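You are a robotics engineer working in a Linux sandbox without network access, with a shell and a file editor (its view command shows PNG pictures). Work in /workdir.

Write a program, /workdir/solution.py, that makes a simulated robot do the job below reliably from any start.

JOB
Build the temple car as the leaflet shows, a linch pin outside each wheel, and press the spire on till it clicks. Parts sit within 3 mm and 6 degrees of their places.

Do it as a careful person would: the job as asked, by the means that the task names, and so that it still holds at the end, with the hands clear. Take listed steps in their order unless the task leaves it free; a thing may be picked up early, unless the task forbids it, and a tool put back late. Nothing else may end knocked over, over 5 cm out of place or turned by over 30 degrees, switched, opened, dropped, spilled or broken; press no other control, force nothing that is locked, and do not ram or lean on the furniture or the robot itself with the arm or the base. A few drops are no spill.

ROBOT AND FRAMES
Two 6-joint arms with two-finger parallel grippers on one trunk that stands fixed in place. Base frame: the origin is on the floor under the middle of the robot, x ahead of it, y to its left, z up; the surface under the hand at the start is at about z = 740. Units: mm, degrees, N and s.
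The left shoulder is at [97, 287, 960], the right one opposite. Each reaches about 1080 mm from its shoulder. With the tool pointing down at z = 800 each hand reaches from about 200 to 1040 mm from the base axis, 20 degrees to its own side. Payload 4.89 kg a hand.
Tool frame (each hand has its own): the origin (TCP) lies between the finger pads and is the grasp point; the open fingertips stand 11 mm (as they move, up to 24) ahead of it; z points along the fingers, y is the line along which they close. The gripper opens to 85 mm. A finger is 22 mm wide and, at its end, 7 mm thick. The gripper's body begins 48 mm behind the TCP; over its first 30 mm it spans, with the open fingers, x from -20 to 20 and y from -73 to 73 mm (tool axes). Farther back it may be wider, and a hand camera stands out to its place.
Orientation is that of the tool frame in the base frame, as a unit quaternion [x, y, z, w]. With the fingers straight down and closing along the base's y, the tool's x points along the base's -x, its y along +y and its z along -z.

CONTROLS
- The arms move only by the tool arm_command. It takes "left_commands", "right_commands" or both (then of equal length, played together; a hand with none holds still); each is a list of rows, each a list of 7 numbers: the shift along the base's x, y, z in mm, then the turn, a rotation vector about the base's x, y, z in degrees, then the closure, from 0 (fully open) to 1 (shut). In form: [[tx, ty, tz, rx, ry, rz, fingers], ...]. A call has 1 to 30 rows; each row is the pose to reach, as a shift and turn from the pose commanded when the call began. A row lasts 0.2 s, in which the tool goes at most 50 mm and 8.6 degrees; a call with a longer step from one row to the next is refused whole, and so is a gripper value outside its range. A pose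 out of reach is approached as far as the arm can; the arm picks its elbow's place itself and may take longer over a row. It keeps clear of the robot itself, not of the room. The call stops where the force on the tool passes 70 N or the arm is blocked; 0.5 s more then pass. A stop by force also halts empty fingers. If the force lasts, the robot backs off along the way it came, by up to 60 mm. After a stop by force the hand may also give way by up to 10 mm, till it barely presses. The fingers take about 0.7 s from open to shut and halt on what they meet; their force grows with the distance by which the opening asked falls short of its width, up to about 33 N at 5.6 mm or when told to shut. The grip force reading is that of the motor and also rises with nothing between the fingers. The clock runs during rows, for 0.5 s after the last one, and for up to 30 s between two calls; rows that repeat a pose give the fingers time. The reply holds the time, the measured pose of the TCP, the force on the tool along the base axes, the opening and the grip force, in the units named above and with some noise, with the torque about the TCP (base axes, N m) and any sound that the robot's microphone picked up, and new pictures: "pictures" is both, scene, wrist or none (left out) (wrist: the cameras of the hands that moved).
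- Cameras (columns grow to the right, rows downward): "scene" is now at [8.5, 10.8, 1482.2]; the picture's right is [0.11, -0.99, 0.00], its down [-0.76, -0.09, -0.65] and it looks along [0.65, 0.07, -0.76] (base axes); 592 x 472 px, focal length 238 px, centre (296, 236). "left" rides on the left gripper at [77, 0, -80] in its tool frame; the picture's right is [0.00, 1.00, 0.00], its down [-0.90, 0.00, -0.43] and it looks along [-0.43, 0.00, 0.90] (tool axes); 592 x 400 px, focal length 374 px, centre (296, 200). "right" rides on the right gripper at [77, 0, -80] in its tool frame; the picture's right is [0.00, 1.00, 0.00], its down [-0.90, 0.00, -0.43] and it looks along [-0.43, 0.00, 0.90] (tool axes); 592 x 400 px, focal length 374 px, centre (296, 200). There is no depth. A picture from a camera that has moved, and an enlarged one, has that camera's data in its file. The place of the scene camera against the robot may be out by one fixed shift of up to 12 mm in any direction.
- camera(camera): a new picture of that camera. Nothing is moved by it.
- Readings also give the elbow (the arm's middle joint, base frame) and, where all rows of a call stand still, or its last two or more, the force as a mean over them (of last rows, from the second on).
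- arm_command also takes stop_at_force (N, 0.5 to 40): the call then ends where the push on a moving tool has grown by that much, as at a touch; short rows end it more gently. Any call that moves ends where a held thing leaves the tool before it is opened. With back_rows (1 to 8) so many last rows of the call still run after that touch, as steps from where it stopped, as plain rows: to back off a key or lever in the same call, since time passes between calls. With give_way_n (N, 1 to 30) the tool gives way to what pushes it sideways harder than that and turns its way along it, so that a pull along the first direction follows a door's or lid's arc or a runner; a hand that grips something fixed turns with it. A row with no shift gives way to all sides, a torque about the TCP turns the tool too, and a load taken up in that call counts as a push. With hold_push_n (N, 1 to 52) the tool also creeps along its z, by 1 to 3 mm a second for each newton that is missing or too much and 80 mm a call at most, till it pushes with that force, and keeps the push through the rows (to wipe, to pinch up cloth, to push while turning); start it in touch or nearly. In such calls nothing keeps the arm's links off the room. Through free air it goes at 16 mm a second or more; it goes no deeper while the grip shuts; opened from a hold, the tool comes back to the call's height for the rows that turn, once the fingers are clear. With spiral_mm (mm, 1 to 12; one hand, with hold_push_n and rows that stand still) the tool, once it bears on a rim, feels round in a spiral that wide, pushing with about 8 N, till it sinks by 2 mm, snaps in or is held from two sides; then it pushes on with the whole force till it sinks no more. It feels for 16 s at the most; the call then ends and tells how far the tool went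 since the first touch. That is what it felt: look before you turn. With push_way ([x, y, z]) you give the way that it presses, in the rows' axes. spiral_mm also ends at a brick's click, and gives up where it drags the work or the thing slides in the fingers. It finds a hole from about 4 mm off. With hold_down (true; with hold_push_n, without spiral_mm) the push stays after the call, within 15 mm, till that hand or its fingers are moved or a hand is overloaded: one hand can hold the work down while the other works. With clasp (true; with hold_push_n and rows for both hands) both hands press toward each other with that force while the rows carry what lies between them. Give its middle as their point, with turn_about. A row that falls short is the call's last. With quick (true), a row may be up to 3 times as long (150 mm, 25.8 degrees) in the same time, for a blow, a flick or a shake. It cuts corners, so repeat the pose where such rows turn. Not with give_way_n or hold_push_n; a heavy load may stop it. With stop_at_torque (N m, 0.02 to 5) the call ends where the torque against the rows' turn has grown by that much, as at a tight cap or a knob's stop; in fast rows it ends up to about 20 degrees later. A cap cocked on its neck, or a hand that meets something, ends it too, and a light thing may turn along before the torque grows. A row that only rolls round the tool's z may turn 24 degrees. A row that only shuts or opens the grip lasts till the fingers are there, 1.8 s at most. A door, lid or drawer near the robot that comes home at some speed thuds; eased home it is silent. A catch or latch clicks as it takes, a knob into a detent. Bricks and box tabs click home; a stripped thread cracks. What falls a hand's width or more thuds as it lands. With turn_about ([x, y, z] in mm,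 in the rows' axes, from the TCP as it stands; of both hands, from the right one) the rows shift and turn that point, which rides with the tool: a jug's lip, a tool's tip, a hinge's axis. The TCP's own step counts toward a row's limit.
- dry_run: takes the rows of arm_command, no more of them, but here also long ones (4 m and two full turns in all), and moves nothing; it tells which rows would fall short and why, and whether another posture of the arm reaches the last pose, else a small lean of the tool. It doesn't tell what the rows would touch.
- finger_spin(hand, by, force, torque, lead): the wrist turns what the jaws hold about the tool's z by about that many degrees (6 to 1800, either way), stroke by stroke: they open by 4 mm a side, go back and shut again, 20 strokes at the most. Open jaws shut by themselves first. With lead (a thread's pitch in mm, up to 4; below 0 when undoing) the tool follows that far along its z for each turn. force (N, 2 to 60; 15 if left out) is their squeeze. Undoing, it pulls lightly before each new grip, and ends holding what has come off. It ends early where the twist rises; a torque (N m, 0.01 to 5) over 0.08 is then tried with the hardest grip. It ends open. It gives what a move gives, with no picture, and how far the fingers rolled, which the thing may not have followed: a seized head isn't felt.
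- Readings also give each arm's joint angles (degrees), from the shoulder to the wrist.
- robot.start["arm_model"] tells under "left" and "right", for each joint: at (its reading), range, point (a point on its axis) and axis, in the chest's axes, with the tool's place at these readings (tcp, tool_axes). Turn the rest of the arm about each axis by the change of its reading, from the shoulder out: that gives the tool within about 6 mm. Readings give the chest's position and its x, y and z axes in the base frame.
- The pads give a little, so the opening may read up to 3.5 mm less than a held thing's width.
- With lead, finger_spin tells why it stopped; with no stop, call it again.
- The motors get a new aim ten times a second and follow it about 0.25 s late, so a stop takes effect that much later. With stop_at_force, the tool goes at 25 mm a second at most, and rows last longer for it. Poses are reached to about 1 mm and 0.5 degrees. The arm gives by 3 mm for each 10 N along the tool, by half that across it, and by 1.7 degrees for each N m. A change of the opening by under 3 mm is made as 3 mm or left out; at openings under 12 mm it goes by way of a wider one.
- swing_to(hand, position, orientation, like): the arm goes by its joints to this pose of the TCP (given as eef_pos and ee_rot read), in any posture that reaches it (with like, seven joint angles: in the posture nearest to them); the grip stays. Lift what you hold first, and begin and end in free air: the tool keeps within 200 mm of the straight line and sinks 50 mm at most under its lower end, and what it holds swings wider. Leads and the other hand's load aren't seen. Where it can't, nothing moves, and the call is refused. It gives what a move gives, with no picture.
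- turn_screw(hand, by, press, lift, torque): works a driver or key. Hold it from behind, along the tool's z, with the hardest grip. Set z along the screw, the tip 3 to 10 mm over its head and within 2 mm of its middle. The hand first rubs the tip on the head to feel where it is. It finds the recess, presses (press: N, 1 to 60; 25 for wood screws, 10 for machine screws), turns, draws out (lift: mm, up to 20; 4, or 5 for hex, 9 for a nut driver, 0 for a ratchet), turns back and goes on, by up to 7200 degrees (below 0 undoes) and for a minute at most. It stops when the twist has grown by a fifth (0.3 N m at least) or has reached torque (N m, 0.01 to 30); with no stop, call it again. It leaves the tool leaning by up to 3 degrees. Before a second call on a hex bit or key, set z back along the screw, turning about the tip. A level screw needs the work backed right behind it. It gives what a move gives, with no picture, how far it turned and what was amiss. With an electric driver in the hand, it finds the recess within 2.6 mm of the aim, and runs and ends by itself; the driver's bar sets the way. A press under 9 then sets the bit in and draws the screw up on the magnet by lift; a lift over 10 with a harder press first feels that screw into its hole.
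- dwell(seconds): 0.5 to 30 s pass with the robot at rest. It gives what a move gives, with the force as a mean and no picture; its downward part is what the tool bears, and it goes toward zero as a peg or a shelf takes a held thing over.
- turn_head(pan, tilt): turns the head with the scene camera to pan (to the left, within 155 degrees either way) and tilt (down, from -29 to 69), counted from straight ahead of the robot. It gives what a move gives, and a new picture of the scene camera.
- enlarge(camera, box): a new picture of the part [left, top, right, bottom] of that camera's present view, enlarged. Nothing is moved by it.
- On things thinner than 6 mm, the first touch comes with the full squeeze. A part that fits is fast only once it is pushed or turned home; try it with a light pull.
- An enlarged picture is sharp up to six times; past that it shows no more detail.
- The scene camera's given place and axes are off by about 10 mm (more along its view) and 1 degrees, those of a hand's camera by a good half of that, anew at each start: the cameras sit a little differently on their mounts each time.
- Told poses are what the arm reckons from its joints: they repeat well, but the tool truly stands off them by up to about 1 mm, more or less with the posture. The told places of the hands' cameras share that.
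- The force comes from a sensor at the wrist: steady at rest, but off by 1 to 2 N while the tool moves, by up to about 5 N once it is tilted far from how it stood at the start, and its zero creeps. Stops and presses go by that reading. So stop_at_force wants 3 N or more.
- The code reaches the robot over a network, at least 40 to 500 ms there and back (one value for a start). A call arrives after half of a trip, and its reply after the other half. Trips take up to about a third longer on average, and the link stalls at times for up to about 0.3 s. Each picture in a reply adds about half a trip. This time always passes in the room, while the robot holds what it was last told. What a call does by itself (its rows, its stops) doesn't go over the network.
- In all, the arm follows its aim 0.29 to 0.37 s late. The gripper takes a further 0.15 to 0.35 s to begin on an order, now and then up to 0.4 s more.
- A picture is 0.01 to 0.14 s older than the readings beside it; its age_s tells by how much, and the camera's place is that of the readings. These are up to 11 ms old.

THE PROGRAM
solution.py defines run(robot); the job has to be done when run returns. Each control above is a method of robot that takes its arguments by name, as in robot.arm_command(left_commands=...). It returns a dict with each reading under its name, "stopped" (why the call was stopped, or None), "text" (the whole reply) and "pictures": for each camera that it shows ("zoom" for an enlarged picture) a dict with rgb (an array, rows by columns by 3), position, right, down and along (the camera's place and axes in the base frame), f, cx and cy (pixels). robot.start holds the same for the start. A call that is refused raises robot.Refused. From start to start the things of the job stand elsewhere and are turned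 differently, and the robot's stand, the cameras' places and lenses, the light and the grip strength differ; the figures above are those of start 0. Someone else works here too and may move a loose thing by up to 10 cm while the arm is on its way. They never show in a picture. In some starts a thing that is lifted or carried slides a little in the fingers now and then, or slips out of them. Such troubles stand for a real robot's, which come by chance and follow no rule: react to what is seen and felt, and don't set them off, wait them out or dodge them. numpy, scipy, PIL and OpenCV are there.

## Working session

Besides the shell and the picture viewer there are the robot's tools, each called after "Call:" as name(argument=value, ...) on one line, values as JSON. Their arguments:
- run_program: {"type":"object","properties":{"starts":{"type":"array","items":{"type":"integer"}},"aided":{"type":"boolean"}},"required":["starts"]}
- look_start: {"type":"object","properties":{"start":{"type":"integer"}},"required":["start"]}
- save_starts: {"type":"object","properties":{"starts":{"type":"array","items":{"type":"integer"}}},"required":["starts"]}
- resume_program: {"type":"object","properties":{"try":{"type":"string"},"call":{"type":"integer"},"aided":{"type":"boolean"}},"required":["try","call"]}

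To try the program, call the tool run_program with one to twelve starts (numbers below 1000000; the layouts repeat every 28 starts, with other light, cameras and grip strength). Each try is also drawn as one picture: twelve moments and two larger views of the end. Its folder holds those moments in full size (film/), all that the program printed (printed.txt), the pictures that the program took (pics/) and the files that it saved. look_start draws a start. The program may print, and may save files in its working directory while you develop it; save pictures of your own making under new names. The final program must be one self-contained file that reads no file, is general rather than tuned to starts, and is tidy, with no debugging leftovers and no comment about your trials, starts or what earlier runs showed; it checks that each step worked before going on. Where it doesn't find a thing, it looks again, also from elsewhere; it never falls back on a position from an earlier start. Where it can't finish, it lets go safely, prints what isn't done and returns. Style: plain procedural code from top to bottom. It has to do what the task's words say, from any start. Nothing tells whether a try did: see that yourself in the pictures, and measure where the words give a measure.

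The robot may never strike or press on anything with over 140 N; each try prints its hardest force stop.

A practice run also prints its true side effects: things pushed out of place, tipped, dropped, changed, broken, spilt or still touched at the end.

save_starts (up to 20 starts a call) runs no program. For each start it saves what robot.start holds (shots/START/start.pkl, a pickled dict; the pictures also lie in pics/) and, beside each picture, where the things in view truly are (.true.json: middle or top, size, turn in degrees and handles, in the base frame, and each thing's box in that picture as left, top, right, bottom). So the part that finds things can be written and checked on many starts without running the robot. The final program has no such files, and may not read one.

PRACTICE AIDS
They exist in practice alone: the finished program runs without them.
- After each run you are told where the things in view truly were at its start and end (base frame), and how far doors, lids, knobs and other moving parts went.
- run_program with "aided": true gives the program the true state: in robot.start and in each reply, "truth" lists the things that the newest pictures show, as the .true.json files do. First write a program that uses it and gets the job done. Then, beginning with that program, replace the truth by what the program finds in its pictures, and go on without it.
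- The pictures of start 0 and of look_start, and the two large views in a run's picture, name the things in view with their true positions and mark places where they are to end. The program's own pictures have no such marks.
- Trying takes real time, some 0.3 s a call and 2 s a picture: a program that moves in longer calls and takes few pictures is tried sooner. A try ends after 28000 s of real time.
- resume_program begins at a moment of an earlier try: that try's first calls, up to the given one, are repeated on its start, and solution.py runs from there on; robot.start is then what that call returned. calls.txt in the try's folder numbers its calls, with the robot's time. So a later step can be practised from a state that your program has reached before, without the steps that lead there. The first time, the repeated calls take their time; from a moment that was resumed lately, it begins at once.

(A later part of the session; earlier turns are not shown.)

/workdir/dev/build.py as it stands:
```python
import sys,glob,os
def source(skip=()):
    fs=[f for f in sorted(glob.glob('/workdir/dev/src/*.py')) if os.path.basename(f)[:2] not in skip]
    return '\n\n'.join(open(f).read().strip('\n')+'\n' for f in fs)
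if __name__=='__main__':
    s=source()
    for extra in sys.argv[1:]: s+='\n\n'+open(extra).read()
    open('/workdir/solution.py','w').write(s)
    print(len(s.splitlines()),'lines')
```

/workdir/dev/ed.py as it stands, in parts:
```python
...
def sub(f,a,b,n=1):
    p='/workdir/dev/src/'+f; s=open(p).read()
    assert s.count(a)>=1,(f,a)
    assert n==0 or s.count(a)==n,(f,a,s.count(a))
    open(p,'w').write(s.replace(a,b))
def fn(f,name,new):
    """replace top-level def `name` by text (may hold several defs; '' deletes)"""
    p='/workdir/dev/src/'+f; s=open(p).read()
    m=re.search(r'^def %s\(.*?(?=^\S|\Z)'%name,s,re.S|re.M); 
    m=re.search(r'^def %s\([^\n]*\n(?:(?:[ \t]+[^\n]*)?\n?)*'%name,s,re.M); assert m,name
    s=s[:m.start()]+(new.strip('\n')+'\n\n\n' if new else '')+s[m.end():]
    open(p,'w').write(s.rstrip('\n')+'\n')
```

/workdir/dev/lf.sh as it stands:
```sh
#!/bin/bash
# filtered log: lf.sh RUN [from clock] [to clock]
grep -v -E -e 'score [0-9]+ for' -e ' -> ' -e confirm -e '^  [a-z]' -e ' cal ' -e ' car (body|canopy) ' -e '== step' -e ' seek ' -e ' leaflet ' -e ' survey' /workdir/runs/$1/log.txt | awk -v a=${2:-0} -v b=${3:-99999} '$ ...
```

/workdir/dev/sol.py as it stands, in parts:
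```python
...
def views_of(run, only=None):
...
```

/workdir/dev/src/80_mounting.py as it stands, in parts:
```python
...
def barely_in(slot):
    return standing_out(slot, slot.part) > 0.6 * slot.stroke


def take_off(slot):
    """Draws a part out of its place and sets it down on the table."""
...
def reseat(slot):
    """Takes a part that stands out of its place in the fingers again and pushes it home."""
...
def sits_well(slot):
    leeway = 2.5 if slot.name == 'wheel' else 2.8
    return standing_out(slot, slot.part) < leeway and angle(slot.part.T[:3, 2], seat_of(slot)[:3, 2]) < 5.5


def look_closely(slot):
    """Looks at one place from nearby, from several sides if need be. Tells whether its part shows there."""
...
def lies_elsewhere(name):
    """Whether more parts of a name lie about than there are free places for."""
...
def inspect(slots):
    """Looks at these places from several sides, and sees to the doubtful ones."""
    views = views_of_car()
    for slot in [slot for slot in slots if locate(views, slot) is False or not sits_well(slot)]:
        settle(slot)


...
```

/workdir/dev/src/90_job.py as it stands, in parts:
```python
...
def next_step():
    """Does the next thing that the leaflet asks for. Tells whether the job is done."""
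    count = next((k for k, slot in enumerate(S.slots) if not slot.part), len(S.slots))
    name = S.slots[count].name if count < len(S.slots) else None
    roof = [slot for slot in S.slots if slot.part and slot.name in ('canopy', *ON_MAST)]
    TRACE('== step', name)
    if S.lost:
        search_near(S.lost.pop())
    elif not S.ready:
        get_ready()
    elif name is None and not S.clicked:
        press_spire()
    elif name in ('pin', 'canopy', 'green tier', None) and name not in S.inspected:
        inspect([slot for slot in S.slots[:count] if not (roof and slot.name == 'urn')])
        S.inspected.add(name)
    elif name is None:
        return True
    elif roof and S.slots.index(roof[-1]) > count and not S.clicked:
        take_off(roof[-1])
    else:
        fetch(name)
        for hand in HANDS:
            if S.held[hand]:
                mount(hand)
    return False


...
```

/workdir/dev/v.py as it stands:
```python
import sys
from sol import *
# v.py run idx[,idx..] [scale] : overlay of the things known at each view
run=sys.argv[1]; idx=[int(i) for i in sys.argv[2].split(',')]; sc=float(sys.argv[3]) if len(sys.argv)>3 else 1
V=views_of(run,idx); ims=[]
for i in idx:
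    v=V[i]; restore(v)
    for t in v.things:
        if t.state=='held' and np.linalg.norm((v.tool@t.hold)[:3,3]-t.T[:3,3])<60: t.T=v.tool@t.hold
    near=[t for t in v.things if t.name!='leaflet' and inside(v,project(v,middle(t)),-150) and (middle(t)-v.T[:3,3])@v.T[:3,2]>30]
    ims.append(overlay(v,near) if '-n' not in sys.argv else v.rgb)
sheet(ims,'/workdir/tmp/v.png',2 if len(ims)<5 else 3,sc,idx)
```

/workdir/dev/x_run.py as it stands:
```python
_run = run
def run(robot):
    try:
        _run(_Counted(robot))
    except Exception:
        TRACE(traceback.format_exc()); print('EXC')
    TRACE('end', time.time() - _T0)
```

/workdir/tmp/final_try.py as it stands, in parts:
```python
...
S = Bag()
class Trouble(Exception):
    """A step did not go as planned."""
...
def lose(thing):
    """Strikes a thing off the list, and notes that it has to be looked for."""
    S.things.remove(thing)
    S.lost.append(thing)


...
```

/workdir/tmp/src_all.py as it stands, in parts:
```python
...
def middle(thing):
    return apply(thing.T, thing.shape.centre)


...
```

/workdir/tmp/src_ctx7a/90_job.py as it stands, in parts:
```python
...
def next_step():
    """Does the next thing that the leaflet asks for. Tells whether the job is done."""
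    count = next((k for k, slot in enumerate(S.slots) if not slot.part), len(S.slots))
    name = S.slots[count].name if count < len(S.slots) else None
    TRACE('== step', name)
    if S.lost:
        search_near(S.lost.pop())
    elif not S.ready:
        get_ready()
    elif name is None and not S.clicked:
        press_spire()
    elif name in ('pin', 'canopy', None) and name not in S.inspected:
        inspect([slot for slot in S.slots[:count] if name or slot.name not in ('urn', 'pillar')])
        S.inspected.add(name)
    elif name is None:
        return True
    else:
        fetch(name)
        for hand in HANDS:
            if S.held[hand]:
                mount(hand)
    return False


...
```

```bash
cd /workdir/dev; export OMP_NUM_THREADS=1; cat > /tmp/a.py <<'E'
from ed import *
fn('80_mounting.py','settle','''
def require_part(slot):
    """Looks closely at a place, and frees it if its part is not there."""
    slot.seen = look_closely(slot)
    if not slot.seen and (not slot.felt or lies_elsewhere(slot.name)):
        lose(slot.part)
        slot.part = None
        raise Trouble('the %s is not in its place' % slot.name)


def settle(slot):
    """Sees to a doubtful place: a part that stands out is pushed home, or taken off if it is barely in."""
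    for last in (False, False, True):
        require_part(slot)
        if last or not slot.seen or sits_well(slot):
            return
        if barely_in(slot):
            take_off(slot)
            raise Trouble('the %s was barely in its place' % slot.name)
        reseat(slot)
''')
sub('90_job.py','''    elif name in ('pin', 'canopy', 'green tier', None) and name not in S.inspected:
        inspect([slot for slot in S.slots[:count] if not (roof and slot.name == 'urn')])
        S.inspected.add(name)
''','''    elif name in ('pin', 'canopy', None) and name not in S.inspected:
        inspect([slot for slot in S.slots[:count] if not (roof and slot.name in ('urn', 'pillar'))])
        S.inspected.add(name)
    elif name == 'green tier' and name not in S.inspected:
        for slot in S.slots:
            if slot.name == 'pillar':
                require_part(slot)
        S.inspected.add(name)
''')
E
python3 - < /tmp/a.py; python3 final.py /workdir/tmp/final_try.py | grep -v aside;  python3 mkresume.py 028_start92:144:40; python3 build.py x_trace.py x_run.py x_resume.py
```

```text
unused local find_leaflet score
unused local seek_car score
UNDEFINED lathe place
attributes never read set()
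2769 lines
2860 lines
```

Call:
resume_program(try="028_start92", call=411, aided=true)

```text
start 92: the program ran to its end; ended at 1534 s after 204 calls; force stops 0; side effects: none; picture: runs/029_start92/film.png
truly, at the start (base frame, mm): car body middle [780.0, -57.0, 779.0], turned -92.0 degrees; car wheel middle [667.0, 154.0, 768.0], turned -166.0 degrees; linch pin middle [736.0, 348.0, 746.0], turned 94.0 degrees; car pillar middle [630.0, 230.0, 787.0], turned -90.0 degrees; car wheel middle [882.0, 93.0, 768.0], turned -119.0 degrees; linch pin middle [653.0, 36.0, 746.0], turned -67.0 degrees; car pillar middle [690.0, 230.0, 787.0], turned -90.0 degrees; car wheel middle [695.0, -386.0, 768.0], turned 139.0 degrees; linch pin middle [739.0, 98.0, 746.0], turned 173.0 degrees; car pillar middle [630.0, -330.0, 787.0], turned -90.0 degrees; car wheel middle [720.0, -205.0, 768.0], turned 25.0 degrees; linch pin middle [902.0, -143.0, 746.0], turned 13.0 degrees; car pillar middle [690.0, -330.0, 787.0], turned -90.0 degrees; little brass urn middle [655.0, -44.0, 765.0], turned 9.0 degrees; car canopy middle [843.0, 306.0, 795.0], turned 175.0 degrees; green roof tier middle [883.0, -437.0, 752.0], turned 87.0 degrees
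truly, at the end (base frame, mm): car body middle [778.0, -54.0, 779.0], turned -91.0 degrees; car wheel middle [731.0, -110.0, 771.0], turned -91.0 degrees; car pillar middle [808.0, -86.0, 853.0], turned -9.0 degrees; car wheel middle [823.0, -111.0, 771.0], turned -90.0 degrees; linch pin middle [824.0, 21.0, 777.0], turned -18.0 degrees; car pillar middle [809.0, -23.0, 853.0], turned -162.0 degrees; car wheel middle [733.0, 3.0, 771.0], turned -91.0 degrees; linch pin middle [733.0, 23.0, 777.0], turned 2.0 degrees; car pillar middle [746.0, -85.0, 853.0], turned -46.0 degrees; car wheel middle [824.0, 4.0, 771.0], turned -91.0 degrees; car pillar middle [746.0, -22.0, 853.0], turned -49.0 degrees; little brass urn middle [777.0, -54.0, 831.0], turned 12.0 degrees; car canopy middle [777.0, -54.0, 943.0], turned 180.0 degrees; green roof tier middle [776.0, -53.0, 927.0], turned 111.0 degrees; red roof tier middle [777.0, -53.0, 951.0], turned -29.0 degrees; yellow roof tier middle [777.0, -54.0, 975.0], turned 63.0 degrees
Setback: the pillar is not in its place
The temple car is built and its spire has clicked.
```

```bash
cd /workdir/dev; ./lf.sh 029_start92 | grep -v -E " load | meeting |seated (wheel|pin)" | head -44
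```

```text
1033.0 c6 v1 seated pillar 9 share 0.78 n 130 score 1.48 at [ 0.87 -0.21 -1.46] tilt 0.6
1038.0 c9 v3 seated pillar 10 None
1042.4 c12 v5 seated pillar 10 None
1054.0 c16 v7 seated pillar 10 None
1065.3 c20 v9 seated pillar 10 None
1085.4 c25 v17 TROUBLE the pillar is not in its place 
1100.2 c28 v18 regrip canopy 2.48
1111.5 c32 v18 put down canopy [ 865.25 -600.42 740.11]
1120.5 c36 v19 stop: stopped in row 4 (right hand): the force on the tool changed by as much as was asked; the commanded {'ri
1133.0 c41 v21 pick right pillar [633. 98.8 747.5] give gap 12.67 open 26.8 yaw 178.08 slant 0.0
1171.6 c57 v26 mount left pillar 10 gap 23.69 yaw 179.34
1178.1 c60 v27 insert pillar (0, 0) out 0.22 at [0.32 0.28] F [ 0.7 -0.4 0.1]
1182.2 c63 v28 seated pillar 10 share 0.90 n 133 score 1.56 at [-0.51 0.05 1.91] tilt 0.2
1200.5 c70 v31 seated urn 8 share 0.80 n 97 score 1.53 at [ 0.87 -0.87 0.46] tilt 1.4
1200.5 c70 v31 seated pillar 9 share 0.83 n 494 score 1.44 at [ 0.82 0.27 -0.22] tilt 0.1
1200.5 c70 v31 seated pillar 10 share 0.84 n 456 score 1.47 at [-0.4 -0.19 -0.18] tilt 0.2
1200.5 c70 v31 seated pillar 11 share 0.88 n 407 score 1.50 at [-0.66 0.36 -0.15] tilt 0.2
1200.5 c70 v31 seated pillar 12 share 0.91 n 395 score 1.60 at [-0.36 -0.21 -0.16] tilt 0.1
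1216.3 c76 v34 pick right canopy [ 866.6 -600.1 794.7] mount gap 40.0 open 21 yaw -165.53 slant 0.0
1229.7 c82 v36 mount right canopy 13 gap 40.0 yaw -136.04
1235.9 c85 v37 insert canopy (0, 0) out 2.01 at [-0.07 -0.21] F [0.1 0.1 3.6]
1240.0 c88 v38 seated canopy 13 share 0.91 n 232 score 1.86 at [ 0.5 -0.07 1.85] tilt 0.1
1247.0 c91 v40 seated pillar 9 share 0.79 n 139 score 1.47 at [ 0.92 0.02 -0.59] tilt 0.7
1261.8 c96 v42 seated pillar 10 share 0.90 n 86 score 1.50 at [-0.33 -0.59 -0.44] tilt 0.2
1273.7 c100 v44 seated pillar 11 share 0.88 n 141 score 1.62 at [-0.15 0.1 -0.16] tilt 0.1
1284.0 c104 v46 seated pillar 12 share 0.81 n 153 score 1.57 at [-0.22 -0.23 -0.27] tilt 0.2
1288.1 c106 v47 pick right green tier [ 883.8 -436.9 751.6] mount gap 40.0 open 63 yaw -90.0 slant 0.0
1302.1 c112 v49 mount right green tier 14 gap 32.29 yaw -60.74
1310.5 c115 v50 insert green tier (0, 0) out 4.07 at [-0.35 -0.45] F [-0.1 -0.4 0.3]
1314.8 c118 v51 seated green tier 14 share 0.94 n 234 score 1.91 at [-0.19 -0.5 0.18] tilt 0.0
1324.4 c121 v52 pick left red tier [631.4 363.8 751.5] mount gap 40.0 open 51 yaw 150.0 slant 15.0
1340.1 c127 v54 mount left red tier 15 gap 11.68 yaw 14.71
1347.9 c130 v55 insert red tier (0, 0) out 0.18 at [-0.38 -0.02] F [0. 0.3 0.3]
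1352.0 c133 v56 seated red tier 15 share 0.90 n 151 score 1.86 at [-0.38 -0.1 -0.65] tilt 0.7
1363.4 c137 v57 pick right yellow tier [ 783.7 -315.3 751.6] mount gap 29.01 open 39 yaw -135.0 slant 0.0
1378.7 c143 v59 mount right yellow tier 16 gap 13.94 yaw -120.49
1385.4 c146 v60 insert yellow tier (0, 0) out 0.65 at [0.56 0.08] F [ 0.1 -0.2 1.4]
1389.5 c149 v61 seated yellow tier 16 share 0.84 n 189 score 1.81 at [-0.51 0.52 0.77] tilt 0.2
1389.5 c149 v61 move aside spire [ 764. -498. 753.] 1
1396.2 c151 v62 pick right spire [ 764.7 -498.2 752.5] give gap 40.0 open 33 yaw 98.9 slant 5.0
1406.0 c155 v63 put down spire [ 651.34 -180.07 750.51]
1430.6 c165 v66 pick left spire [ 639.2 -200.1 752.5] give gap 35.91 open 33 yaw -120.48 slant 5.0
1471.8 c181 v71 mount right spire 17 gap 15.16 yaw 134.54
1474.6 c184 v72 stop: stopped in row 10 (right hand): the force on the tool changed by as much as was asked; the commanded {'
```

```bash
cd /workdir/dev; python3 build.py x_trace.py x_run.py; rm -rf ../tmp/src_030; cp -r src ../tmp/src_030; df -h /workdir | tail -1
```

```text
2837 lines
/dev/vda        252G  8.1G   74G  10% /
```

Call:
run_program(starts=[96,97,112,113,114,115,116,117,118,119,120,121], aided=true)

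```text
start 96: the program ran to its end; ended at 1179 s after 475 calls; force stops 0; side effects: none; picture: runs/030_start96/film.png
truly, at the start (base frame, mm): car body middle [706.0, -109.0, 779.0], turned -85.0 degrees; car wheel middle [603.0, 27.0, 768.0], turned -80.0 degrees; linch pin middle [784.0, 89.0, 746.0], turned 37.0 degrees; car pillar middle [530.0, 180.0, 787.0], turned -90.0 degrees; car wheel middle [737.0, 27.0, 768.0], turned 94.0 degrees; linch pin middle [539.0, 21.0, 746.0], turned 32.0 degrees; car pillar middle [590.0, 180.0, 787.0], turned -90.0 degrees; car wheel middle [644.0, -327.0, 768.0], turned 85.0 degrees; linch pin middle [764.0, -245.0, 746.0], turned -176.0 degrees; car pillar middle [530.0, -380.0, 787.0], turned -90.0 degrees; car wheel middle [533.0, -231.0, 768.0], turned -81.0 degrees; linch pin middle [584.0, -455.0, 746.0], turned 81.0 degrees; car pillar middle [590.0, -380.0, 787.0], turned -90.0 degrees; little brass urn middle [540.0, -171.0, 765.0], turned -6.0 degrees; car canopy middle [705.0, 283.0, 795.0], turned 175.0 degrees; green roof tier middle [779.0, -408.0, 752.0], turned 85.0 degrees
truly, at the end (base frame, mm): car body middle [667.0, -127.0, 779.0], turned -85.0 degrees; car wheel middle [617.0, -75.0, 771.0], turned -85.0 degrees; linch pin middle [628.0, -207.0, 777.0], turned -71.0 degrees; car pillar middle [634.0, -99.0, 853.0], turned -100.0 degrees; linch pin middle [616.0, -56.0, 777.0], turned -177.0 degrees; car pillar middle [639.0, -161.0, 853.0], turned -115.0 degrees; car wheel middle [709.0, -67.0, 771.0], turned -85.0 degrees; car pillar middle [696.0, -93.0, 853.0], turned -55.0 degrees; car wheel middle [626.0, -187.0, 771.0], turned -85.0 degrees; linch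 pin middle [706.0, -48.0, 777.0], turned 98.0 degrees; little brass urn middle [667.0, -127.0, 831.0], turned -1.0 degrees; car canopy middle [668.0, -128.0, 943.0], turned -175.0 degrees; green roof tier middle [668.0, -128.0, 927.0], turned 121.0 degrees; red roof tier middle [668.0, -128.0, 951.0], turned -34.0 degrees; yellow roof tier middle [668.0, -128.0, 975.0], turned -156.0 degrees; brass spire middle [668.0, -128.0, 1010.0], turned -151.0 degrees
The temple car is built and its spire has clicked.

start 97: the program ran to its end; ended at 1189 s after 512 calls; force stops 0; side effects: none; picture: runs/030_start97/film.png
truly, at the start (base frame, mm): car body middle [619.0, -16.0, 779.0], turned -92.0 degrees; car wheel middle [636.0, 177.0, 768.0], turned 167.0 degrees; linch pin middle [569.0, 431.0, 746.0], turned 120.0 degrees; car pillar middle [480.0, 280.0, 787.0], turned -90.0 degrees; car wheel middle [531.0, 157.0, 768.0], turned -100.0 degrees; linch pin middle [497.0, -20.0, 746.0], turned -158.0 degrees; car pillar middle [540.0, 280.0, 787.0], turned -90.0 degrees; car wheel middle [559.0, -344.0, 768.0], turned 106.0 degrees; car pillar middle [480.0, -280.0, 787.0], turned -90.0 degrees; car wheel middle [615.0, -469.0, 768.0], turned 61.0 degrees; linch pin middle [795.0, -402.0, 746.0], turned -31.0 degrees; car pillar middle [540.0, -280.0, 787.0], turned -90.0 degrees; little brass urn middle [664.0, 339.0, 765.0], turned -141.0 degrees; car canopy middle [838.0, 360.0, 795.0], turned 92.0 degrees; green roof tier middle [679.0, -328.0, 752.0], turned 152.0 degrees; red roof tier middle [494.0, 354.0, 752.0], turned -21.0 degrees
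truly, at the end (base frame, mm): car body middle [712.0, -31.0, 779.0], turned -96.0 degrees; car wheel middle [752.0, -92.0, 771.0], turned 84.0 degrees; car pillar middle [684.0, 2.0, 853.0], turned -136.0 degrees; car wheel middle [661.0, -83.0, 771.0], turned 84.0 degrees; car pillar middle [678.0, -60.0, 853.0], turned -111.0 degrees; car wheel middle [672.0, 29.0, 771.0], turned 84.0 degrees; linch pin middle [658.0, -102.0, 777.0], turned 70.0 degrees; car wheel middle [763.0, 20.0, 771.0], turned 84.0 degrees; linch pin middle [751.0, -111.0, 777.0], turned -96.0 degrees; little brass urn middle [711.0, -31.0, 831.0], turned -176.0 degrees; car canopy middle [711.0, -31.0, 943.0], turned 84.0 degrees; green roof tier middle [712.0, -31.0, 927.0], turned 174.0 degrees; red roof tier middle [712.0, -31.0, 951.0], turned -57.0 degrees; yellow roof tier middle [712.0, -31.0, 975.0], turned -43.0 degrees; brass spire middle [711.0, -31.0, 1010.0], turned -141.0 degrees
Setback: stopped in row 16 (left hand): the held thing left the tool; the commanded pose is now the measured one
Setback: stopped in row 7 (left hand): the held thing left the tool; the commanded pose is now the measured one
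Setback: the pin cannot be got at where it lies
The temple car is built and its spire has clicked.

start 112: the program ran to its end; ended at 1418 s after 513 calls; force stops 0; side effects: none; picture: runs/030_start112/film.png
truly, at the start (base frame, mm): car body middle [580.0, 43.0, 779.0], turned -176.0 degrees; car wheel middle [802.0, 184.0, 768.0], turned -12.0 degrees; linch pin middle [761.0, 5.0, 746.0], turned 79.0 degrees; car pillar middle [530.0, 280.0, 787.0], turned -90.0 degrees; car wheel middle [524.0, 353.0, 768.0], turned 70.0 degrees; linch pin middle [690.0, 182.0, 746.0], turned 90.0 degrees; car pillar middle [590.0, 280.0, 787.0], turned -90.0 degrees; car wheel middle [713.0, -99.0, 768.0], turned 6.0 degrees; linch pin middle [737.0, 74.0, 746.0], turned -85.0 degrees; car pillar middle [530.0, -280.0, 787.0], turned -90.0 degrees; car wheel middle [683.0, -389.0, 768.0], turned -53.0 degrees; linch pin middle [768.0, -247.0, 746.0], turned -3.0 degrees; car pillar middle [590.0, -280.0, 787.0], turned -90.0 degrees; little brass urn middle [663.0, -175.0, 765.0], turned 16.0 degrees; car canopy middle [832.0, 407.0, 795.0], turned -59.0 degrees; green roof tier middle [806.0, -343.0, 752.0], turned 169.0 degrees
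truly, at the end (base frame, mm): car body middle [640.0, 43.0, 779.0], turned -176.0 degrees; car wheel middle [587.0, -7.0, 771.0], turned 4.0 degrees; linch pin middle [568.0, -7.0, 777.0], turned -11.0 degrees; car pillar middle [674.0, 15.0, 853.0], turned -116.0 degrees; car wheel middle [580.0, 85.0, 771.0], turned 4.0 degrees; linch pin middle [561.0, 83.0, 777.0], turned 79.0 degrees; car pillar middle [608.0, 72.0, 853.0], turned -101.0 degrees; car wheel middle [699.0, 1.0, 771.0], turned -176.0 degrees; linch pin middle [719.0, 2.0, 777.0], turned -70.0 degrees; car pillar middle [612.0, 11.0, 853.0], turned -72.0 degrees; little brass urn middle [640.0, 44.0, 831.0], turned 35.0 degrees; car canopy middle [641.0, 43.0, 943.0], turned -86.0 degrees; green roof tier middle [641.0, 43.0, 927.0], turned -156.0 degrees; red roof tier middle [641.0, 43.0, 951.0], turned -114.0 degrees; yellow roof tier middle [641.0, 44.0, 975.0], turned 104.0 degrees; brass spire middle [641.0, 43.0, 1010.0], turned -101.0 degrees
The temple car is built and its spire has clicked.

start 113: the program ran to its end; ended at 1366 s after 571 calls; force stops 0; side effects: none; picture: runs/030_start113/film.png
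truly, at the start (base frame, mm): car body middle [669.0, 11.0, 779.0], turned -92.0 degrees; car wheel middle [656.0, 377.0, 768.0], turned -11.0 degrees; linch pin middle [631.0, -108.0, 746.0], turned 111.0 degrees; car pillar middle [530.0, 280.0, 787.0], turned -90.0 degrees; car wheel middle [696.0, 188.0, 768.0], turned -80.0 degrees; linch pin middle [493.0, 135.0, 746.0], turned -72.0 degrees; car pillar middle [590.0, 280.0, 787.0], turned -90.0 degrees; car wheel middle [539.0, -131.0, 768.0], turned -118.0 degrees; linch pin middle [650.0, -284.0, 746.0], turned -43.0 degrees; car pillar middle [530.0, -280.0, 787.0], turned -90.0 degrees; car wheel middle [489.0, 55.0, 768.0], turned 13.0 degrees; linch pin middle [824.0, 4.0, 746.0], turned -28.0 degrees; car pillar middle [590.0, -280.0, 787.0], turned -90.0 degrees; little brass urn middle [818.0, 171.0, 765.0], turned -13.0 degrees; car canopy middle [802.0, 410.0, 795.0], turned -88.0 degrees; green roof tier middle [611.0, -427.0, 752.0], turned -105.0 degrees
truly, at the end (base frame, mm): car body middle [623.0, 32.0, 779.0], turned -122.0 degrees; car wheel middle [614.0, 104.0, 771.0], turned -122.0 degrees; linch pin middle [703.0, 71.0, 777.0], turned -46.0 degrees; car pillar middle [633.0, -11.0, 853.0], turned -152.0 degrees; car wheel middle [632.0, -41.0, 771.0], turned -122.0 degrees; car pillar middle [614.0, 74.0, 853.0], turned -137.0 degrees; car wheel middle [692.0, 55.0, 771.0], turned -122.0 degrees; car pillar middle [581.0, 21.0, 853.0], turned -107.0 degrees; car wheel middle [554.0, 8.0, 771.0], turned 58.0 degrees; linch pin middle [624.0, 120.0, 777.0], turned -30.0 degrees; little brass urn middle [623.0, 31.0, 831.0], turned -60.0 degrees; car canopy middle [624.0, 32.0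, 943.0], turned -122.0 degrees; green roof tier middle [624.0, 32.0, 927.0], turned -62.0 degrees; red roof tier middle [625.0, 32.0, 951.0], turned -56.0 degrees; yellow roof tier middle [624.0, 32.0, 975.0], turned -21.0 degrees; brass spire middle [624.0, 32.0, 1010.0], turned -122.0 degrees
Setback: stopped in row 7 (left hand): the held thing left the tool; the commanded pose is now the measured one
Setback: stopped in row 4 (right hand): the held thing left the tool; the commanded pose is now the measured one
Setback: stopped in row 5 (right hand): the held thing left the tool; the commanded pose is now the measured one
Setback: the pillar cannot be got at where it lies
Setback: stopped in row 7 (left hand): the held thing left the tool; the commanded pose is now the measured one
The temple car is built and its spire has clicked.

start 114: the program ran to its end; ended at 1321 s after 535 calls; force stops 0; side effects: none; picture: runs/030_start114/film.png
truly, at the start (base frame, mm): car body middle [735.0, 12.0, 779.0], turned -19.0 degrees; car wheel middle [750.0, 167.0, 769.0], turned 11.0 degrees; car pillar middle [630.0, 280.0, 787.0], turned -90.0 degrees; car wheel middle [903.0, 153.0, 768.0], turned 142.0 degrees; linch pin middle [779.0, 433.0, 746.0], turned -47.0 degrees; car pillar middle [690.0, 280.0, 787.0], turned -90.0 degrees; car wheel middle [810.0, -182.0, 768.0], turned -91.0 degrees; linch pin middle [911.0, -69.0, 746.0], turned -20.0 degrees; car pillar middle [630.0, -280.0, 787.0], turned -90.0 degrees; car wheel middle [636.0, -233.0, 768.0], turned 103.0 degrees; linch pin middle [758.0, -284.0, 746.0], turned -67.0 degrees; car pillar middle [690.0, -280.0, 787.0], turned -90.0 degrees; little brass urn middle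 [808.0, 171.0, 765.0], turned 95.0 degrees; car canopy middle [812.0, 305.0, 795.0], turned 127.0 degrees; green roof tier middle [878.0, -301.0, 752.0], turned 174.0 degrees; red roof tier middle [676.0, 405.0, 752.0], turned 112.0 degrees
truly, at the end (base frame, mm): car body middle [715.0, 12.0, 779.0], turned 5.0 degrees; car wheel middle [767.0, 63.0, 771.0], turned -175.0 degrees; car pillar middle [742.0, 46.0, 853.0], turned -113.0 degrees; car wheel middle [655.0, 53.0, 771.0], turned -175.0 degrees; linch pin middle [636.0, 52.0, 777.0], turned 6.0 degrees; car pillar middle [681.0, 40.0, 853.0], turned -115.0 degrees; car wheel middle [775.0, -28.0, 771.0], turned 5.0 degrees; linch pin middle [795.0, -26.0, 777.0], turned -99.0 degrees; car pillar middle [749.0, -15.0, 853.0], turned -99.0 degrees; car wheel middle [663.0, -39.0, 771.0], turned -175.0 degrees; linch pin middle [786.0, 66.0, 777.0], turned 80.0 degrees; car pillar middle [687.0, -21.0, 853.0], turned -70.0 degrees; little brass urn middle [714.0, 13.0, 831.0], turned 87.0 degrees; car canopy middle [716.0, 12.0, 943.0], turned 96.0 degrees; green roof tier middle [716.0, 13.0, 927.0], turned -167.0 degrees; red roof tier middle [716.0, 12.0, 951.0], turned 73.0 degrees
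Setback: stopped in row 14 (right hand): the held thing left the tool; the commanded pose is now the measured one
Setback: stopped in row 7 (left hand): the held thing left the tool; the commanded pose is now the measured one
Setback: stopped in row 7 (right hand): the held thing left the tool; the commanded pose is now the measured one
Setback: stopped in row 5 (left hand): the held thing left the tool; the commanded pose is now the measured one
The temple car is built and its spire has clicked.

start 115: the program ran to its end; ended at 1085 s after 465 calls; force stops 0; side effects: none; picture: runs/030_start115/film.png
truly, at the start (base frame, mm): car body middle [673.0, 74.0, 779.0], turned 179.0 degrees; car wheel middle [525.0, 390.0, 768.0], turned -105.0 degrees; linch pin middle [729.0, -45.0, 746.0], turned 160.0 degrees; car pillar middle [530.0, 330.0, 787.0], turned -90.0 degrees; car wheel middle [790.0, 188.0, 768.0], turned -87.0 degrees; linch pin middle [540.0, 142.0, 746.0], turned -148.0 degrees; car pillar middle [590.0, 330.0, 787.0], turned -90.0 degrees; car wheel middle [770.0, -222.0, 768.0], turned -76.0 degrees; linch pin middle [676.0, -157.0, 746.0], turned -1.0 degrees; car pillar middle [530.0, -230.0, 787.0], turned -90.0 degrees; car wheel middle [674.0, -397.0, 768.0], turned 9.0 degrees; linch pin middle [634.0, -92.0, 746.0], turned -69.0 degrees; car pillar middle [590.0, -230.0, 787.0], turned -90.0 degrees; little brass urn middle [724.0, 245.0, 766.0], turned 48.0 degrees; car canopy middle [880.0, 424.0, 795.0], turned 7.0 degrees; green roof tier middle [803.0, -327.0, 752.0], turned 48.0 degrees
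truly, at the end (base frame, mm): car body middle [633.0, 55.0, 779.0], turned -169.0 degrees; car wheel middle [697.0, 20.0, 771.0], turned -169.0 degrees; linch pin middle [715.0, 25.0, 777.0], turned -95.0 degrees; car pillar middle [597.0, 80.0, 853.0], turned -124.0 degrees; linch pin middle [550.0, 86.0, 777.0], turned -3.0 degrees; car pillar middle [669.0, 31.0, 853.0], turned -124.0 degrees; car wheel middle [587.0, -1.0, 771.0], turned 11.0 degrees; car pillar middle [609.0, 19.0, 853.0], turned -78.0 degrees; car wheel middle [569.0, 89.0, 771.0], turned 11.0 degrees; linch pin middle [567.0, -5.0, 777.0], turned 86.0 degrees; little brass urn middle [632.0, 55.0, 831.0], turned 28.0 degrees; car canopy middle [633.0, 55.0, 943.0], turned 12.0 degrees; green roof tier middle [633.0, 56.0, 927.0], turned 75.0 degrees; red roof tier middle [633.0, 56.0, 951.0], turned -86.0 degrees; yellow roof tier middle [633.0, 55.0, 975.0], turned 107.0 degrees; brass spire middle [633.0, 55.0, 1010.0], turned -93.0 degrees
The temple car is built and its spire has clicked.

start 116: the program ran to its end; ended at 1187 s after 475 calls; force stops 0; side effects: none; picture: runs/030_start116/film.png
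truly, at the start (base frame, mm): car body middle [633.0, 36.0, 779.0], turned -7.0 degrees; car wheel middle [532.0, 301.0, 768.0], turned -62.0 degrees; linch pin middle [503.0, 9.0, 746.0], turned -125.0 degrees; car pillar middle [530.0, 230.0, 787.0], turned -90.0 degrees; car wheel middle [780.0, -54.0, 768.0], turned -133.0 degrees; linch pin middle [747.0, 226.0, 746.0], turned 69.0 degrees; car pillar middle [590.0, 230.0, 787.0], turned -90.0 degrees; car wheel middle [695.0, -362.0, 768.0], turned -101.0 degrees; linch pin middle [619.0, -421.0, 746.0], turned 52.0 degrees; car pillar middle [530.0, -330.0, 787.0], turned -90.0 degrees; car wheel middle [660.0, -171.0, 768.0], turned 161.0 degrees; linch pin middle [544.0, -92.0, 746.0], turned 14.0 degrees; car pillar middle [590.0, -330.0, 787.0], turned -90.0 degrees; little brass urn middle [491.0, -57.0, 765.0], turned 32.0 degrees; car canopy middle [662.0, 375.0, 795.0], turned -34.0 degrees; green roof tier middle [869.0, -353.0, 752.0], turned -75.0 degrees
truly, at the end (base frame, mm): car body middle [653.0, -4.0, 779.0], turned -7.0 degrees; car wheel middle [591.0, -43.0, 771.0], turned -7.0 degrees; linch pin middle [583.0, 51.0, 777.0], turned 80.0 degrees; car pillar middle [680.0, -39.0, 853.0], turned -127.0 degrees; car wheel middle [703.0, -57.0, 771.0], turned -7.0 degrees; car wheel middle [602.0, 48.0, 771.0], turned -7.0 degrees; linch pin middle [572.0, -41.0, 777.0], turned -22.0 degrees; car pillar middle [618.0, -32.0, 853.0], turned -67.0 degrees; linch pin middle [723.0, -60.0, 777.0], turned -112.0 degrees; car pillar middle [626.0, 30.0, 853.0], turned -67.0 degrees; little brass urn middle [653.0, -4.0, 831.0], turned 24.0 degrees; car canopy middle [654.0, -5.0, 943.0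], turned -97.0 degrees; green roof tier middle [653.0, -5.0, 927.0], turned -53.0 degrees; red roof tier middle [654.0, -5.0, 951.0], turned 53.0 degrees; yellow roof tier middle [654.0, -5.0, 975.0], turned 70.0 degrees; brass spire middle [654.0, -5.0, 1010.0], turned -80.0 degrees
Setback: stopped in row 9 (left hand): the held thing left the tool; the commanded pose is now the measured one
The temple car is built and its spire has clicked.

start 117: the program ran to its end; ended at 1573 s after 659 calls; force stops 0; side effects: none; picture: runs/030_start117/film.png
truly, at the start (base frame, mm): car body middle [735.0, -25.0, 779.0], turned 10.0 degrees; car wheel middle [593.0, 168.0, 768.0], turned -35.0 degrees; linch pin middle [814.0, 227.0, 746.0], turned -92.0 degrees; car pillar middle [630.0, 230.0, 787.0], turned -90.0 degrees; car wheel middle [891.0, 217.0, 768.0], turned 21.0 degrees; linch pin middle [712.0, 285.0, 746.0], turned 47.0 degrees; car pillar middle [690.0, 230.0, 787.0], turned -90.0 degrees; car wheel middle [641.0, -208.0, 768.0], turned 106.0 degrees; linch pin middle [666.0, -385.0, 746.0], turned 119.0 degrees; car pillar middle [630.0, -330.0, 787.0], turned -90.0 degrees; car wheel middle [917.0, -487.0, 768.0], turned 58.0 degrees; linch pin middle [918.0, -391.0, 746.0], turned -163.0 degrees; car pillar middle [690.0, -330.0, 787.0], turned -90.0 degrees; little brass urn middle [598.0, -42.0, 765.0], turned 83.0 degrees; car canopy middle [925.0, 316.0, 795.0], turned 86.0 degrees; green roof tier middle [788.0, -352.0, 752.0], turned 136.0 degrees
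truly, at the end (base frame, mm): car body middle [711.0, 34.0, 779.0], turned 23.0 degrees; linch pin middle [623.0, 46.0, 777.0], turned 24.0 degrees; car pillar middle [671.0, 50.0, 853.0], turned -97.0 degrees; car wheel middle [744.0, 99.0, 771.0], turned -157.0 degrees; linch pin middle [763.0, 107.0, 777.0], turned 157.0 degrees; car wheel middle [677.0, -30.0, 771.0], turned -156.0 degrees; car pillar middle [728.0, 76.0, 853.0], turned -52.0 degrees; car wheel middle [641.0, 54.0, 771.0], turned 23.0 degrees; linch pin middle [660.0, -38.0, 777.0], turned 91.0 degrees; car pillar middle [695.0, -6.0, 853.0], turned -67.0 degrees; little brass urn middle [712.0, 34.0, 831.0], turned 91.0 degrees; car canopy middle [712.0, 35.0, 943.0], turned 23.0 degrees; green roof tier middle [711.0, 35.0, 927.0], turned 175.0 degrees; red roof tier middle [712.0, 35.0, 951.0], turned -113.0 degrees; yellow roof tier middle [712.0, 35.0, 975.0], turned -156.0 degrees; brass spire middle [712.0, 35.0, 1010.0], turned -52.0 degrees
Setback: the wheel has slipped out of the fingers
Setback: no hand can get at the place of the wheel
Setback: the fingers shut to 0 mm on the canopy
The temple car is built and its spire has clicked.

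start 118: the program ran to its end; ended at 1247 s after 549 calls; force stops 0; side effects: none; picture: runs/030_start118/film.png
truly, at the start (base frame, mm): car body middle [841.0, -94.0, 779.0], turned 13.0 degrees; car wheel middle [691.0, -140.0, 768.0], turned -127.0 degrees; linch pin middle [836.0, 47.0, 746.0], turned -152.0 degrees; car pillar middle [680.0, 180.0, 787.0], turned -90.0 degrees; car wheel middle [726.0, 96.0, 769.0], turned -58.0 degrees; car pillar middle [740.0, 180.0, 787.0], turned -90.0 degrees; car wheel middle [696.0, -606.0, 768.0], turned 122.0 degrees; linch pin middle [827.0, -334.0, 746.0], turned 117.0 degrees; car pillar middle [680.0, -380.0, 787.0], turned -90.0 degrees; car wheel middle [1007.0, -79.0, 768.0], turned -3.0 degrees; linch pin middle [809.0, -487.0, 746.0], turned -103.0 degrees; car pillar middle [740.0, -380.0, 787.0], turned -90.0 degrees; little brass urn middle [652.0, -42.0, 765.0], turned 113.0 degrees; car canopy middle [932.0, 225.0, 795.0], turned -95.0 degrees; green roof tier middle [960.0, -436.0, 752.0], turned -115.0 degrees; red roof tier middle [799.0, 321.0, 752.0], turned 90.0 degrees
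truly, at the end (base frame, mm): car body middle [782.0, -131.0, 779.0], turned -22.0 degrees; car pillar middle [741.0, -148.0, 853.0], turned -143.0 degrees; car wheel middle [748.0, -67.0, 771.0], turned -22.0 degrees; car wheel middle [712.0, -152.0, 771.0], turned 158.0 degrees; car pillar middle [765.0, -91.0, 853.0], turned -85.0 degrees; linch pin middle [730.0, -59.0, 777.0], turned -113.0 degrees; little brass urn middle [781.0, -131.0, 831.0], turned 109.0 degrees; car canopy middle [782.0, -131.0, 943.0], turned -113.0 degrees; green roof tier middle [783.0, -131.0, 927.0], turned -95.0 degrees; red roof tier middle [783.0, -131.0, 951.0], turned -68.0 degrees; yellow roof tier middle [783.0, -131.0, 975.0], turned -152.0 degrees; brass spire middle [782.0, -131.0, 1010.0], turned 53.0 degrees
Setback: stopped in row 9 (right hand): the held thing left the tool; the commanded pose is now the measured one
The temple car is built and its spire has clicked.

start 119: the program ran to its end; ended at 1265 s after 466 calls; force stops 0; side effects: none; picture: runs/030_start119/film.png
truly, at the start (base frame, mm): car body middle [702.0, -5.0, 779.0], turned 90.0 degrees; car wheel middle [487.0, -179.0, 768.0], turned -147.0 degrees; linch pin middle [633.0, 229.0, 746.0], turned 13.0 degrees; car pillar middle [530.0, 180.0, 787.0], turned -90.0 degrees; car wheel middle [827.0, 336.0, 768.0], turned 97.0 degrees; linch pin middle [589.0, 33.0, 746.0], turned -123.0 degrees; car pillar middle [590.0, 180.0, 787.0], turned -90.0 degrees; car wheel middle [534.0, -29.0, 768.0], turned -30.0 degrees; linch pin middle [746.0, -176.0, 746.0], turned 111.0 degrees; car pillar middle [530.0, -380.0, 787.0], turned -90.0 degrees; car wheel middle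 [610.0, -192.0, 768.0], turned -53.0 degrees; linch pin middle [704.0, -347.0, 746.0], turned 63.0 degrees; car pillar middle [590.0, -380.0, 787.0], turned -90.0 degrees; little brass urn middle [530.0, -248.0, 765.0], turned -21.0 degrees; car canopy middle [782.0, 214.0, 795.0], turned -30.0 degrees; green roof tier middle [532.0, -527.0, 752.0], turned 99.0 degrees
truly, at the end (base frame, mm): car body middle [661.0, -83.0, 779.0], turned 78.0 degrees; car wheel middle [604.0, -129.0, 771.0], turned -102.0 degrees; car pillar middle [624.0, -108.0, 853.0], turned -102.0 degrees; car wheel middle [628.0, -19.0, 771.0], turned 78.0 degrees; linch pin middle [599.0, -148.0, 777.0], turned -176.0 degrees; car wheel middle [718.0, -37.0, 771.0], turned -102.0 degrees; linch pin middle [690.0, -167.0, 777.0], turned 3.0 degrees; car pillar middle [637.0, -46.0, 853.0], turned -57.0 degrees; car wheel middle [694.0, -149.0, 771.0], turned 78.0 degrees; little brass urn middle [661.0, -83.0, 831.0], turned -3.0 degrees; car canopy middle [661.0, -84.0, 943.0], turned -12.0 degrees; green roof tier middle [660.0, -84.0, 927.0], turned 148.0 degrees; red roof tier middle [660.0, -84.0, 951.0], turned 161.0 degrees; yellow roof tier middle [661.0, -84.0, 975.0], turned 92.0 degrees; brass spire middle [661.0, -84.0, 1010.0], turned -42.0 degrees
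The temple car is built and its spire has clicked.

start 120: the program ran to its end; ended at 1120 s after 470 calls; force stops 0; side effects: none; picture: runs/030_start120/film.png
truly, at the start (base frame, mm): car body middle [780.0, -57.0, 779.0], turned -92.0 degrees; car wheel middle [667.0, 154.0, 768.0], turned -166.0 degrees; linch pin middle [736.0, 348.0, 746.0], turned 94.0 degrees; car pillar middle [630.0, 230.0, 787.0], turned -90.0 degrees; car wheel middle [882.0, 93.0, 768.0], turned -119.0 degrees; linch pin middle [653.0, 36.0, 746.0], turned -67.0 degrees; car pillar middle [690.0, 230.0, 787.0], turned -90.0 degrees; car wheel middle [695.0, -386.0, 768.0], turned 139.0 degrees; linch pin middle [739.0, 98.0, 746.0], turned 173.0 degrees; car pillar middle [630.0, -330.0, 787.0], turned -90.0 degrees; car wheel middle [720.0, -205.0, 768.0], turned 25.0 degrees; linch pin middle [902.0, -143.0, 746.0], turned 13.0 degrees; car pillar middle [690.0, -330.0, 787.0], turned -90.0 degrees; little brass urn middle [655.0, -44.0, 765.0], turned 9.0 degrees; car canopy middle [843.0, 306.0, 795.0], turned 175.0 degrees; green roof tier middle [883.0, -437.0, 752.0], turned 87.0 degrees
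truly, at the end (base frame, mm): car body middle [780.0, -57.0, 779.0], turned -92.0 degrees; car wheel middle [736.0, 1.0, 771.0], turned 88.0 degrees; car wheel middle [824.0, -115.0, 771.0], turned 88.0 degrees; car wheel middle [732.0, -111.0, 771.0], turned 88.0 degrees; linch pin middle [731.0, -131.0, 777.0], turned -3.0 degrees; car pillar middle [747.0, -86.0, 853.0], turned -62.0 degrees; car wheel middle [828.0, -1.0, 771.0], turned 88.0 degrees; car pillar middle [750.0, -24.0, 853.0], turned -47.0 degrees; little brass urn middle [780.0, -57.0, 831.0], turned 8.0 degrees; car canopy middle [780.0, -56.0, 943.0], turned 178.0 degrees; green roof tier middle [780.0, -57.0, 927.0], turned 118.0 degrees; red roof tier middle [780.0, -56.0, 951.0], turned -37.0 degrees; yellow roof tier middle [780.0, -56.0, 975.0], turned 97.0 degrees; brass spire middle [780.0, -56.0, 1010.0], turned 58.0 degrees
The temple car is built and its spire has clicked.

start 121: the program ran to its end; ended at 1283 s after 532 calls; force stops 0; side effects: none; picture: runs/030_start121/film.png
truly, at the start (base frame, mm): car body middle [757.0, -9.0, 779.0], turned 103.0 degrees; car wheel middle [830.0, 306.0, 768.0], turned -178.0 degrees; linch pin middle [815.0, 118.0, 746.0], turned 83.0 degrees; car pillar middle [580.0, 280.0, 787.0], turned -90.0 degrees; car wheel middle [691.0, 238.0, 768.0], turned -131.0 degrees; linch pin middle [739.0, 181.0, 746.0], turned 116.0 degrees; car pillar middle [640.0, 280.0, 787.0], turned -90.0 degrees; car wheel middle [752.0, -243.0, 768.0], turned 5.0 degrees; linch pin middle [685.0, -295.0, 746.0], turned 127.0 degrees; car pillar middle [580.0, -280.0, 787.0], turned -90.0 degrees; car wheel middle [755.0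, -405.0, 768.0], turned -52.0 degrees; linch pin middle [619.0, -204.0, 747.0], turned 52.0 degrees; car pillar middle [640.0, -280.0, 787.0], turned -90.0 degrees; little brass urn middle [554.0, 110.0, 765.0], turned -177.0 degrees; car canopy middle [787.0, 421.0, 795.0], turned 51.0 degrees; green roof tier middle [607.0, -380.0, 752.0], turned 96.0 degrees
truly, at the end (base frame, mm): car body middle [718.0, 10.0, 779.0], turned 103.0 degrees; car wheel middle [660.0, 54.0, 771.0], turned 103.0 degrees; car pillar middle [741.0, 46.0, 853.0], turned -92.0 degrees; car wheel middle [750.0, 75.0, 771.0], turned -77.0 degrees; linch pin middle [656.0, 74.0, 777.0], turned 15.0 degrees; car pillar middle [680.0, 33.0, 853.0], turned -107.0 degrees; car wheel middle [685.0, -55.0, 771.0], turned 103.0 degrees; linch pin middle [689.0, -75.0, 777.0], turned -168.0 degrees; car pillar middle [694.0, -27.0, 853.0], turned -77.0 degrees; linch pin middle [746.0, 94.0, 777.0], turned -2.0 degrees; little brass urn middle [718.0, 10.0, 831.0], turned 166.0 degrees; car canopy middle [717.0, 9.0, 943.0], turned 13.0 degrees; green roof tier middle [718.0, 9.0, 927.0], turned 127.0 degrees; red roof tier middle [718.0, 8.0, 951.0], turned 167.0 degrees; yellow roof tier middle [718.0, 9.0, 975.0], turned 103.0 degrees; brass spire middle [717.0, 9.0, 1010.0], turned -47.0 degrees
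Setback: stopped in row 6 (right hand): the held thing left the tool; the commanded pose is now the measured one
Setback: the fingers met something on the way to the green tier
Setback: the fingers met something on the way to the green tier
Setback: the fingers met something on the way to the green tier
Setback: the fingers met something on the way to the green tier
Setback: the fingers met something on the way to the green tier
Setback: the fingers met something on the way to the green tier
Setback: stopped in row 7 (left hand): the held thing left the tool; the commanded pose is now the measured one
The temple car is built and its spire has clicked.
```

```bash
cd /workdir/dev; T=$(grep "way to the green" ../runs/030_start121/log.txt | head -1 | awk '{print int($1)}'); awk -v t=$T '$1>t-14 && $1<t+150' ../runs/030_start121/log.txt | grep -E "pick|stop:|confirm green|move aside|shove|put down" | sed -e 's/stopped in row//; s/the force on the tool changed by as much as was asked; the commanded//' | cut -c1-135 | head -30
```

```text
 975.4 c408 v144 confirm green tier [ 617.9 -261.1  751.6] moved [ 1.2  4.1 -0. ] agree 0.73 share 0.28 258
 975.4 c408 v144 pick right green tier [ 617.9 -261.1  751.6] mount gap 38.12 open 63 yaw -90.0 slant 0.0
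 975.4 c409 v144    stop:  19 (right hand):  {'right': [0.0, 0.3, 1.3]}
 992.8 c414 v146 confirm green tier [ 618.4 -260.7  751.6] moved [ 0.6  0.4 -0. ] agree 0.76 share 0.3 254
 992.8 c414 v146 pick right green tier [ 618.4 -260.7  751.6] mount gap 37.55 open 63 yaw -90.0 slant 0.0
 992.8 c415 v146    stop:  19 (right hand):  {'right': [-0.6, -0.2, 1.7]}
1009.5 c420 v148 confirm green tier [ 618.5 -260.   751.6] moved [ 0.1  0.7 -0. ] agree 0.76 share 0.27 255
1009.5 c420 v148 pick right green tier [ 618.5 -260.   751.6] mount gap 36.94 open 63 yaw -90.0 slant 0.0
1009.5 c421 v148    stop:  19 (right hand):  {'right': [-0.8, -1.0, 1.6]}
1026.3 c426 v150 confirm green tier [ 618.7 -259.2  751.6] moved [ 0.2  0.8 -0. ] agree 0.77 share 0.29 256
1026.3 c426 v150 pick right green tier [ 618.7 -259.2  751.6] mount gap 36.37 open 63 yaw -90.0 slant 0.0
1026.3 c427 v150    stop:  19 (right hand):  {'right': [-0.7, -1.2, -0.6]}
1043.1 c432 v152 confirm green tier [ 617.6 -258.9  751.6] moved [-1.   0.3  0. ] agree 0.75 share 0.25 256
1043.1 c432 v152 pick right green tier [ 617.6 -258.9  751.6] mount gap 7.0 open 63 yaw -90.0 slant 0.0
1043.1 c433 v152    stop:  18 (right hand):  {'right': [-0.7, -0.5, 0.4]}
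1060.1 c438 v154 confirm green tier [ 621.3 -259.1  751.6] moved [ 3.7 -0.2  0. ] agree 0.77 share 0.29 243
1060.1 c438 v154 pick right green tier [ 621.3 -259.1  751.6] mount gap 14.58 open 63 yaw -120.0 slant 0.0
1060.1 c439 v154    stop:  19 (right hand):  {'right': [0.1, -0.2, -0.3]}
1076.5 c444 v156 confirm green tier [ 618.3 -256.   760. ] moved [-3.   3.1  8.4] agree 0.91 share 0.75 273
1076.5 c444 v156 pick right green tier [ 618.3 -256.   760. ] mount gap 14.23 open 63 yaw -128.12 slant 12.61
1109.8 c459 v161 pick left red tier [640.8 430.4 751.7] mount gap 40.0 open 51 yaw 150.0 slant 0.0
1117.0 c462 v161    stop:  7 (left hand): the held thing left the tool; the commanded pose is now the measured o {'left': [-1.2, 0.6, -
1130.8 c468 v164 pick left red tier [638.8 429.2 751.6] mount gap 40.0 open 51 yaw 150.0 slant 0.0
```

```bash
cd /workdir/dev; export OMP_NUM_THREADS=1; cat > /tmp/a.py <<'E'
from sol import *
idx=list(range(17,145))
vs=views_of('030_start121',idx+[156]); last=None
for k in idx+[156]:
    d=vs[k]
    for t in d.truth or []:
        if 'green' in t['name']:
            s=(t['centre'],t['tilt'])
            if s!=last: print(k,d.clock,s,[ (middle(x).round(),x.state) for x in d.things if x.name=='green tier'])
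            last=s
d=vs[144]
print([(t['name'],t['centre']) for t in d.truth if np.hypot(t['centre'][0]-618,t['centre'][1]+258)<110])
print([(t.name,middle(t).round()) for t in d.things if np.hypot(*(middle(t)[:2]-(618,-258)))<110])
E
python3 - < /tmp/a.py; python3 v.py 030_start121 144,156 0.8
```

```text
17 102.8 ([607.0, -380.0, 752.0], 0) []
140 959.0 ([607.0, -380.0, 791.0], 0) [(array([ 607., -380.,  791.]), 'held')]
141 964.3 ([616.0, -261.0, 763.0], 14) []
156 1076.5 ([618.0, -256.0, 762.0], 13) [(array([ 621., -259.,  752.]), 'loose')]
[('green roof tier', [616.0, -261.0, 763.0])]
[('wheel rack', array([ 584., -202.,  744.])), ('wheel rack', array([ 686., -202.,  744.])), ('green tier', array([ 617., -265.,  752.]))]
```

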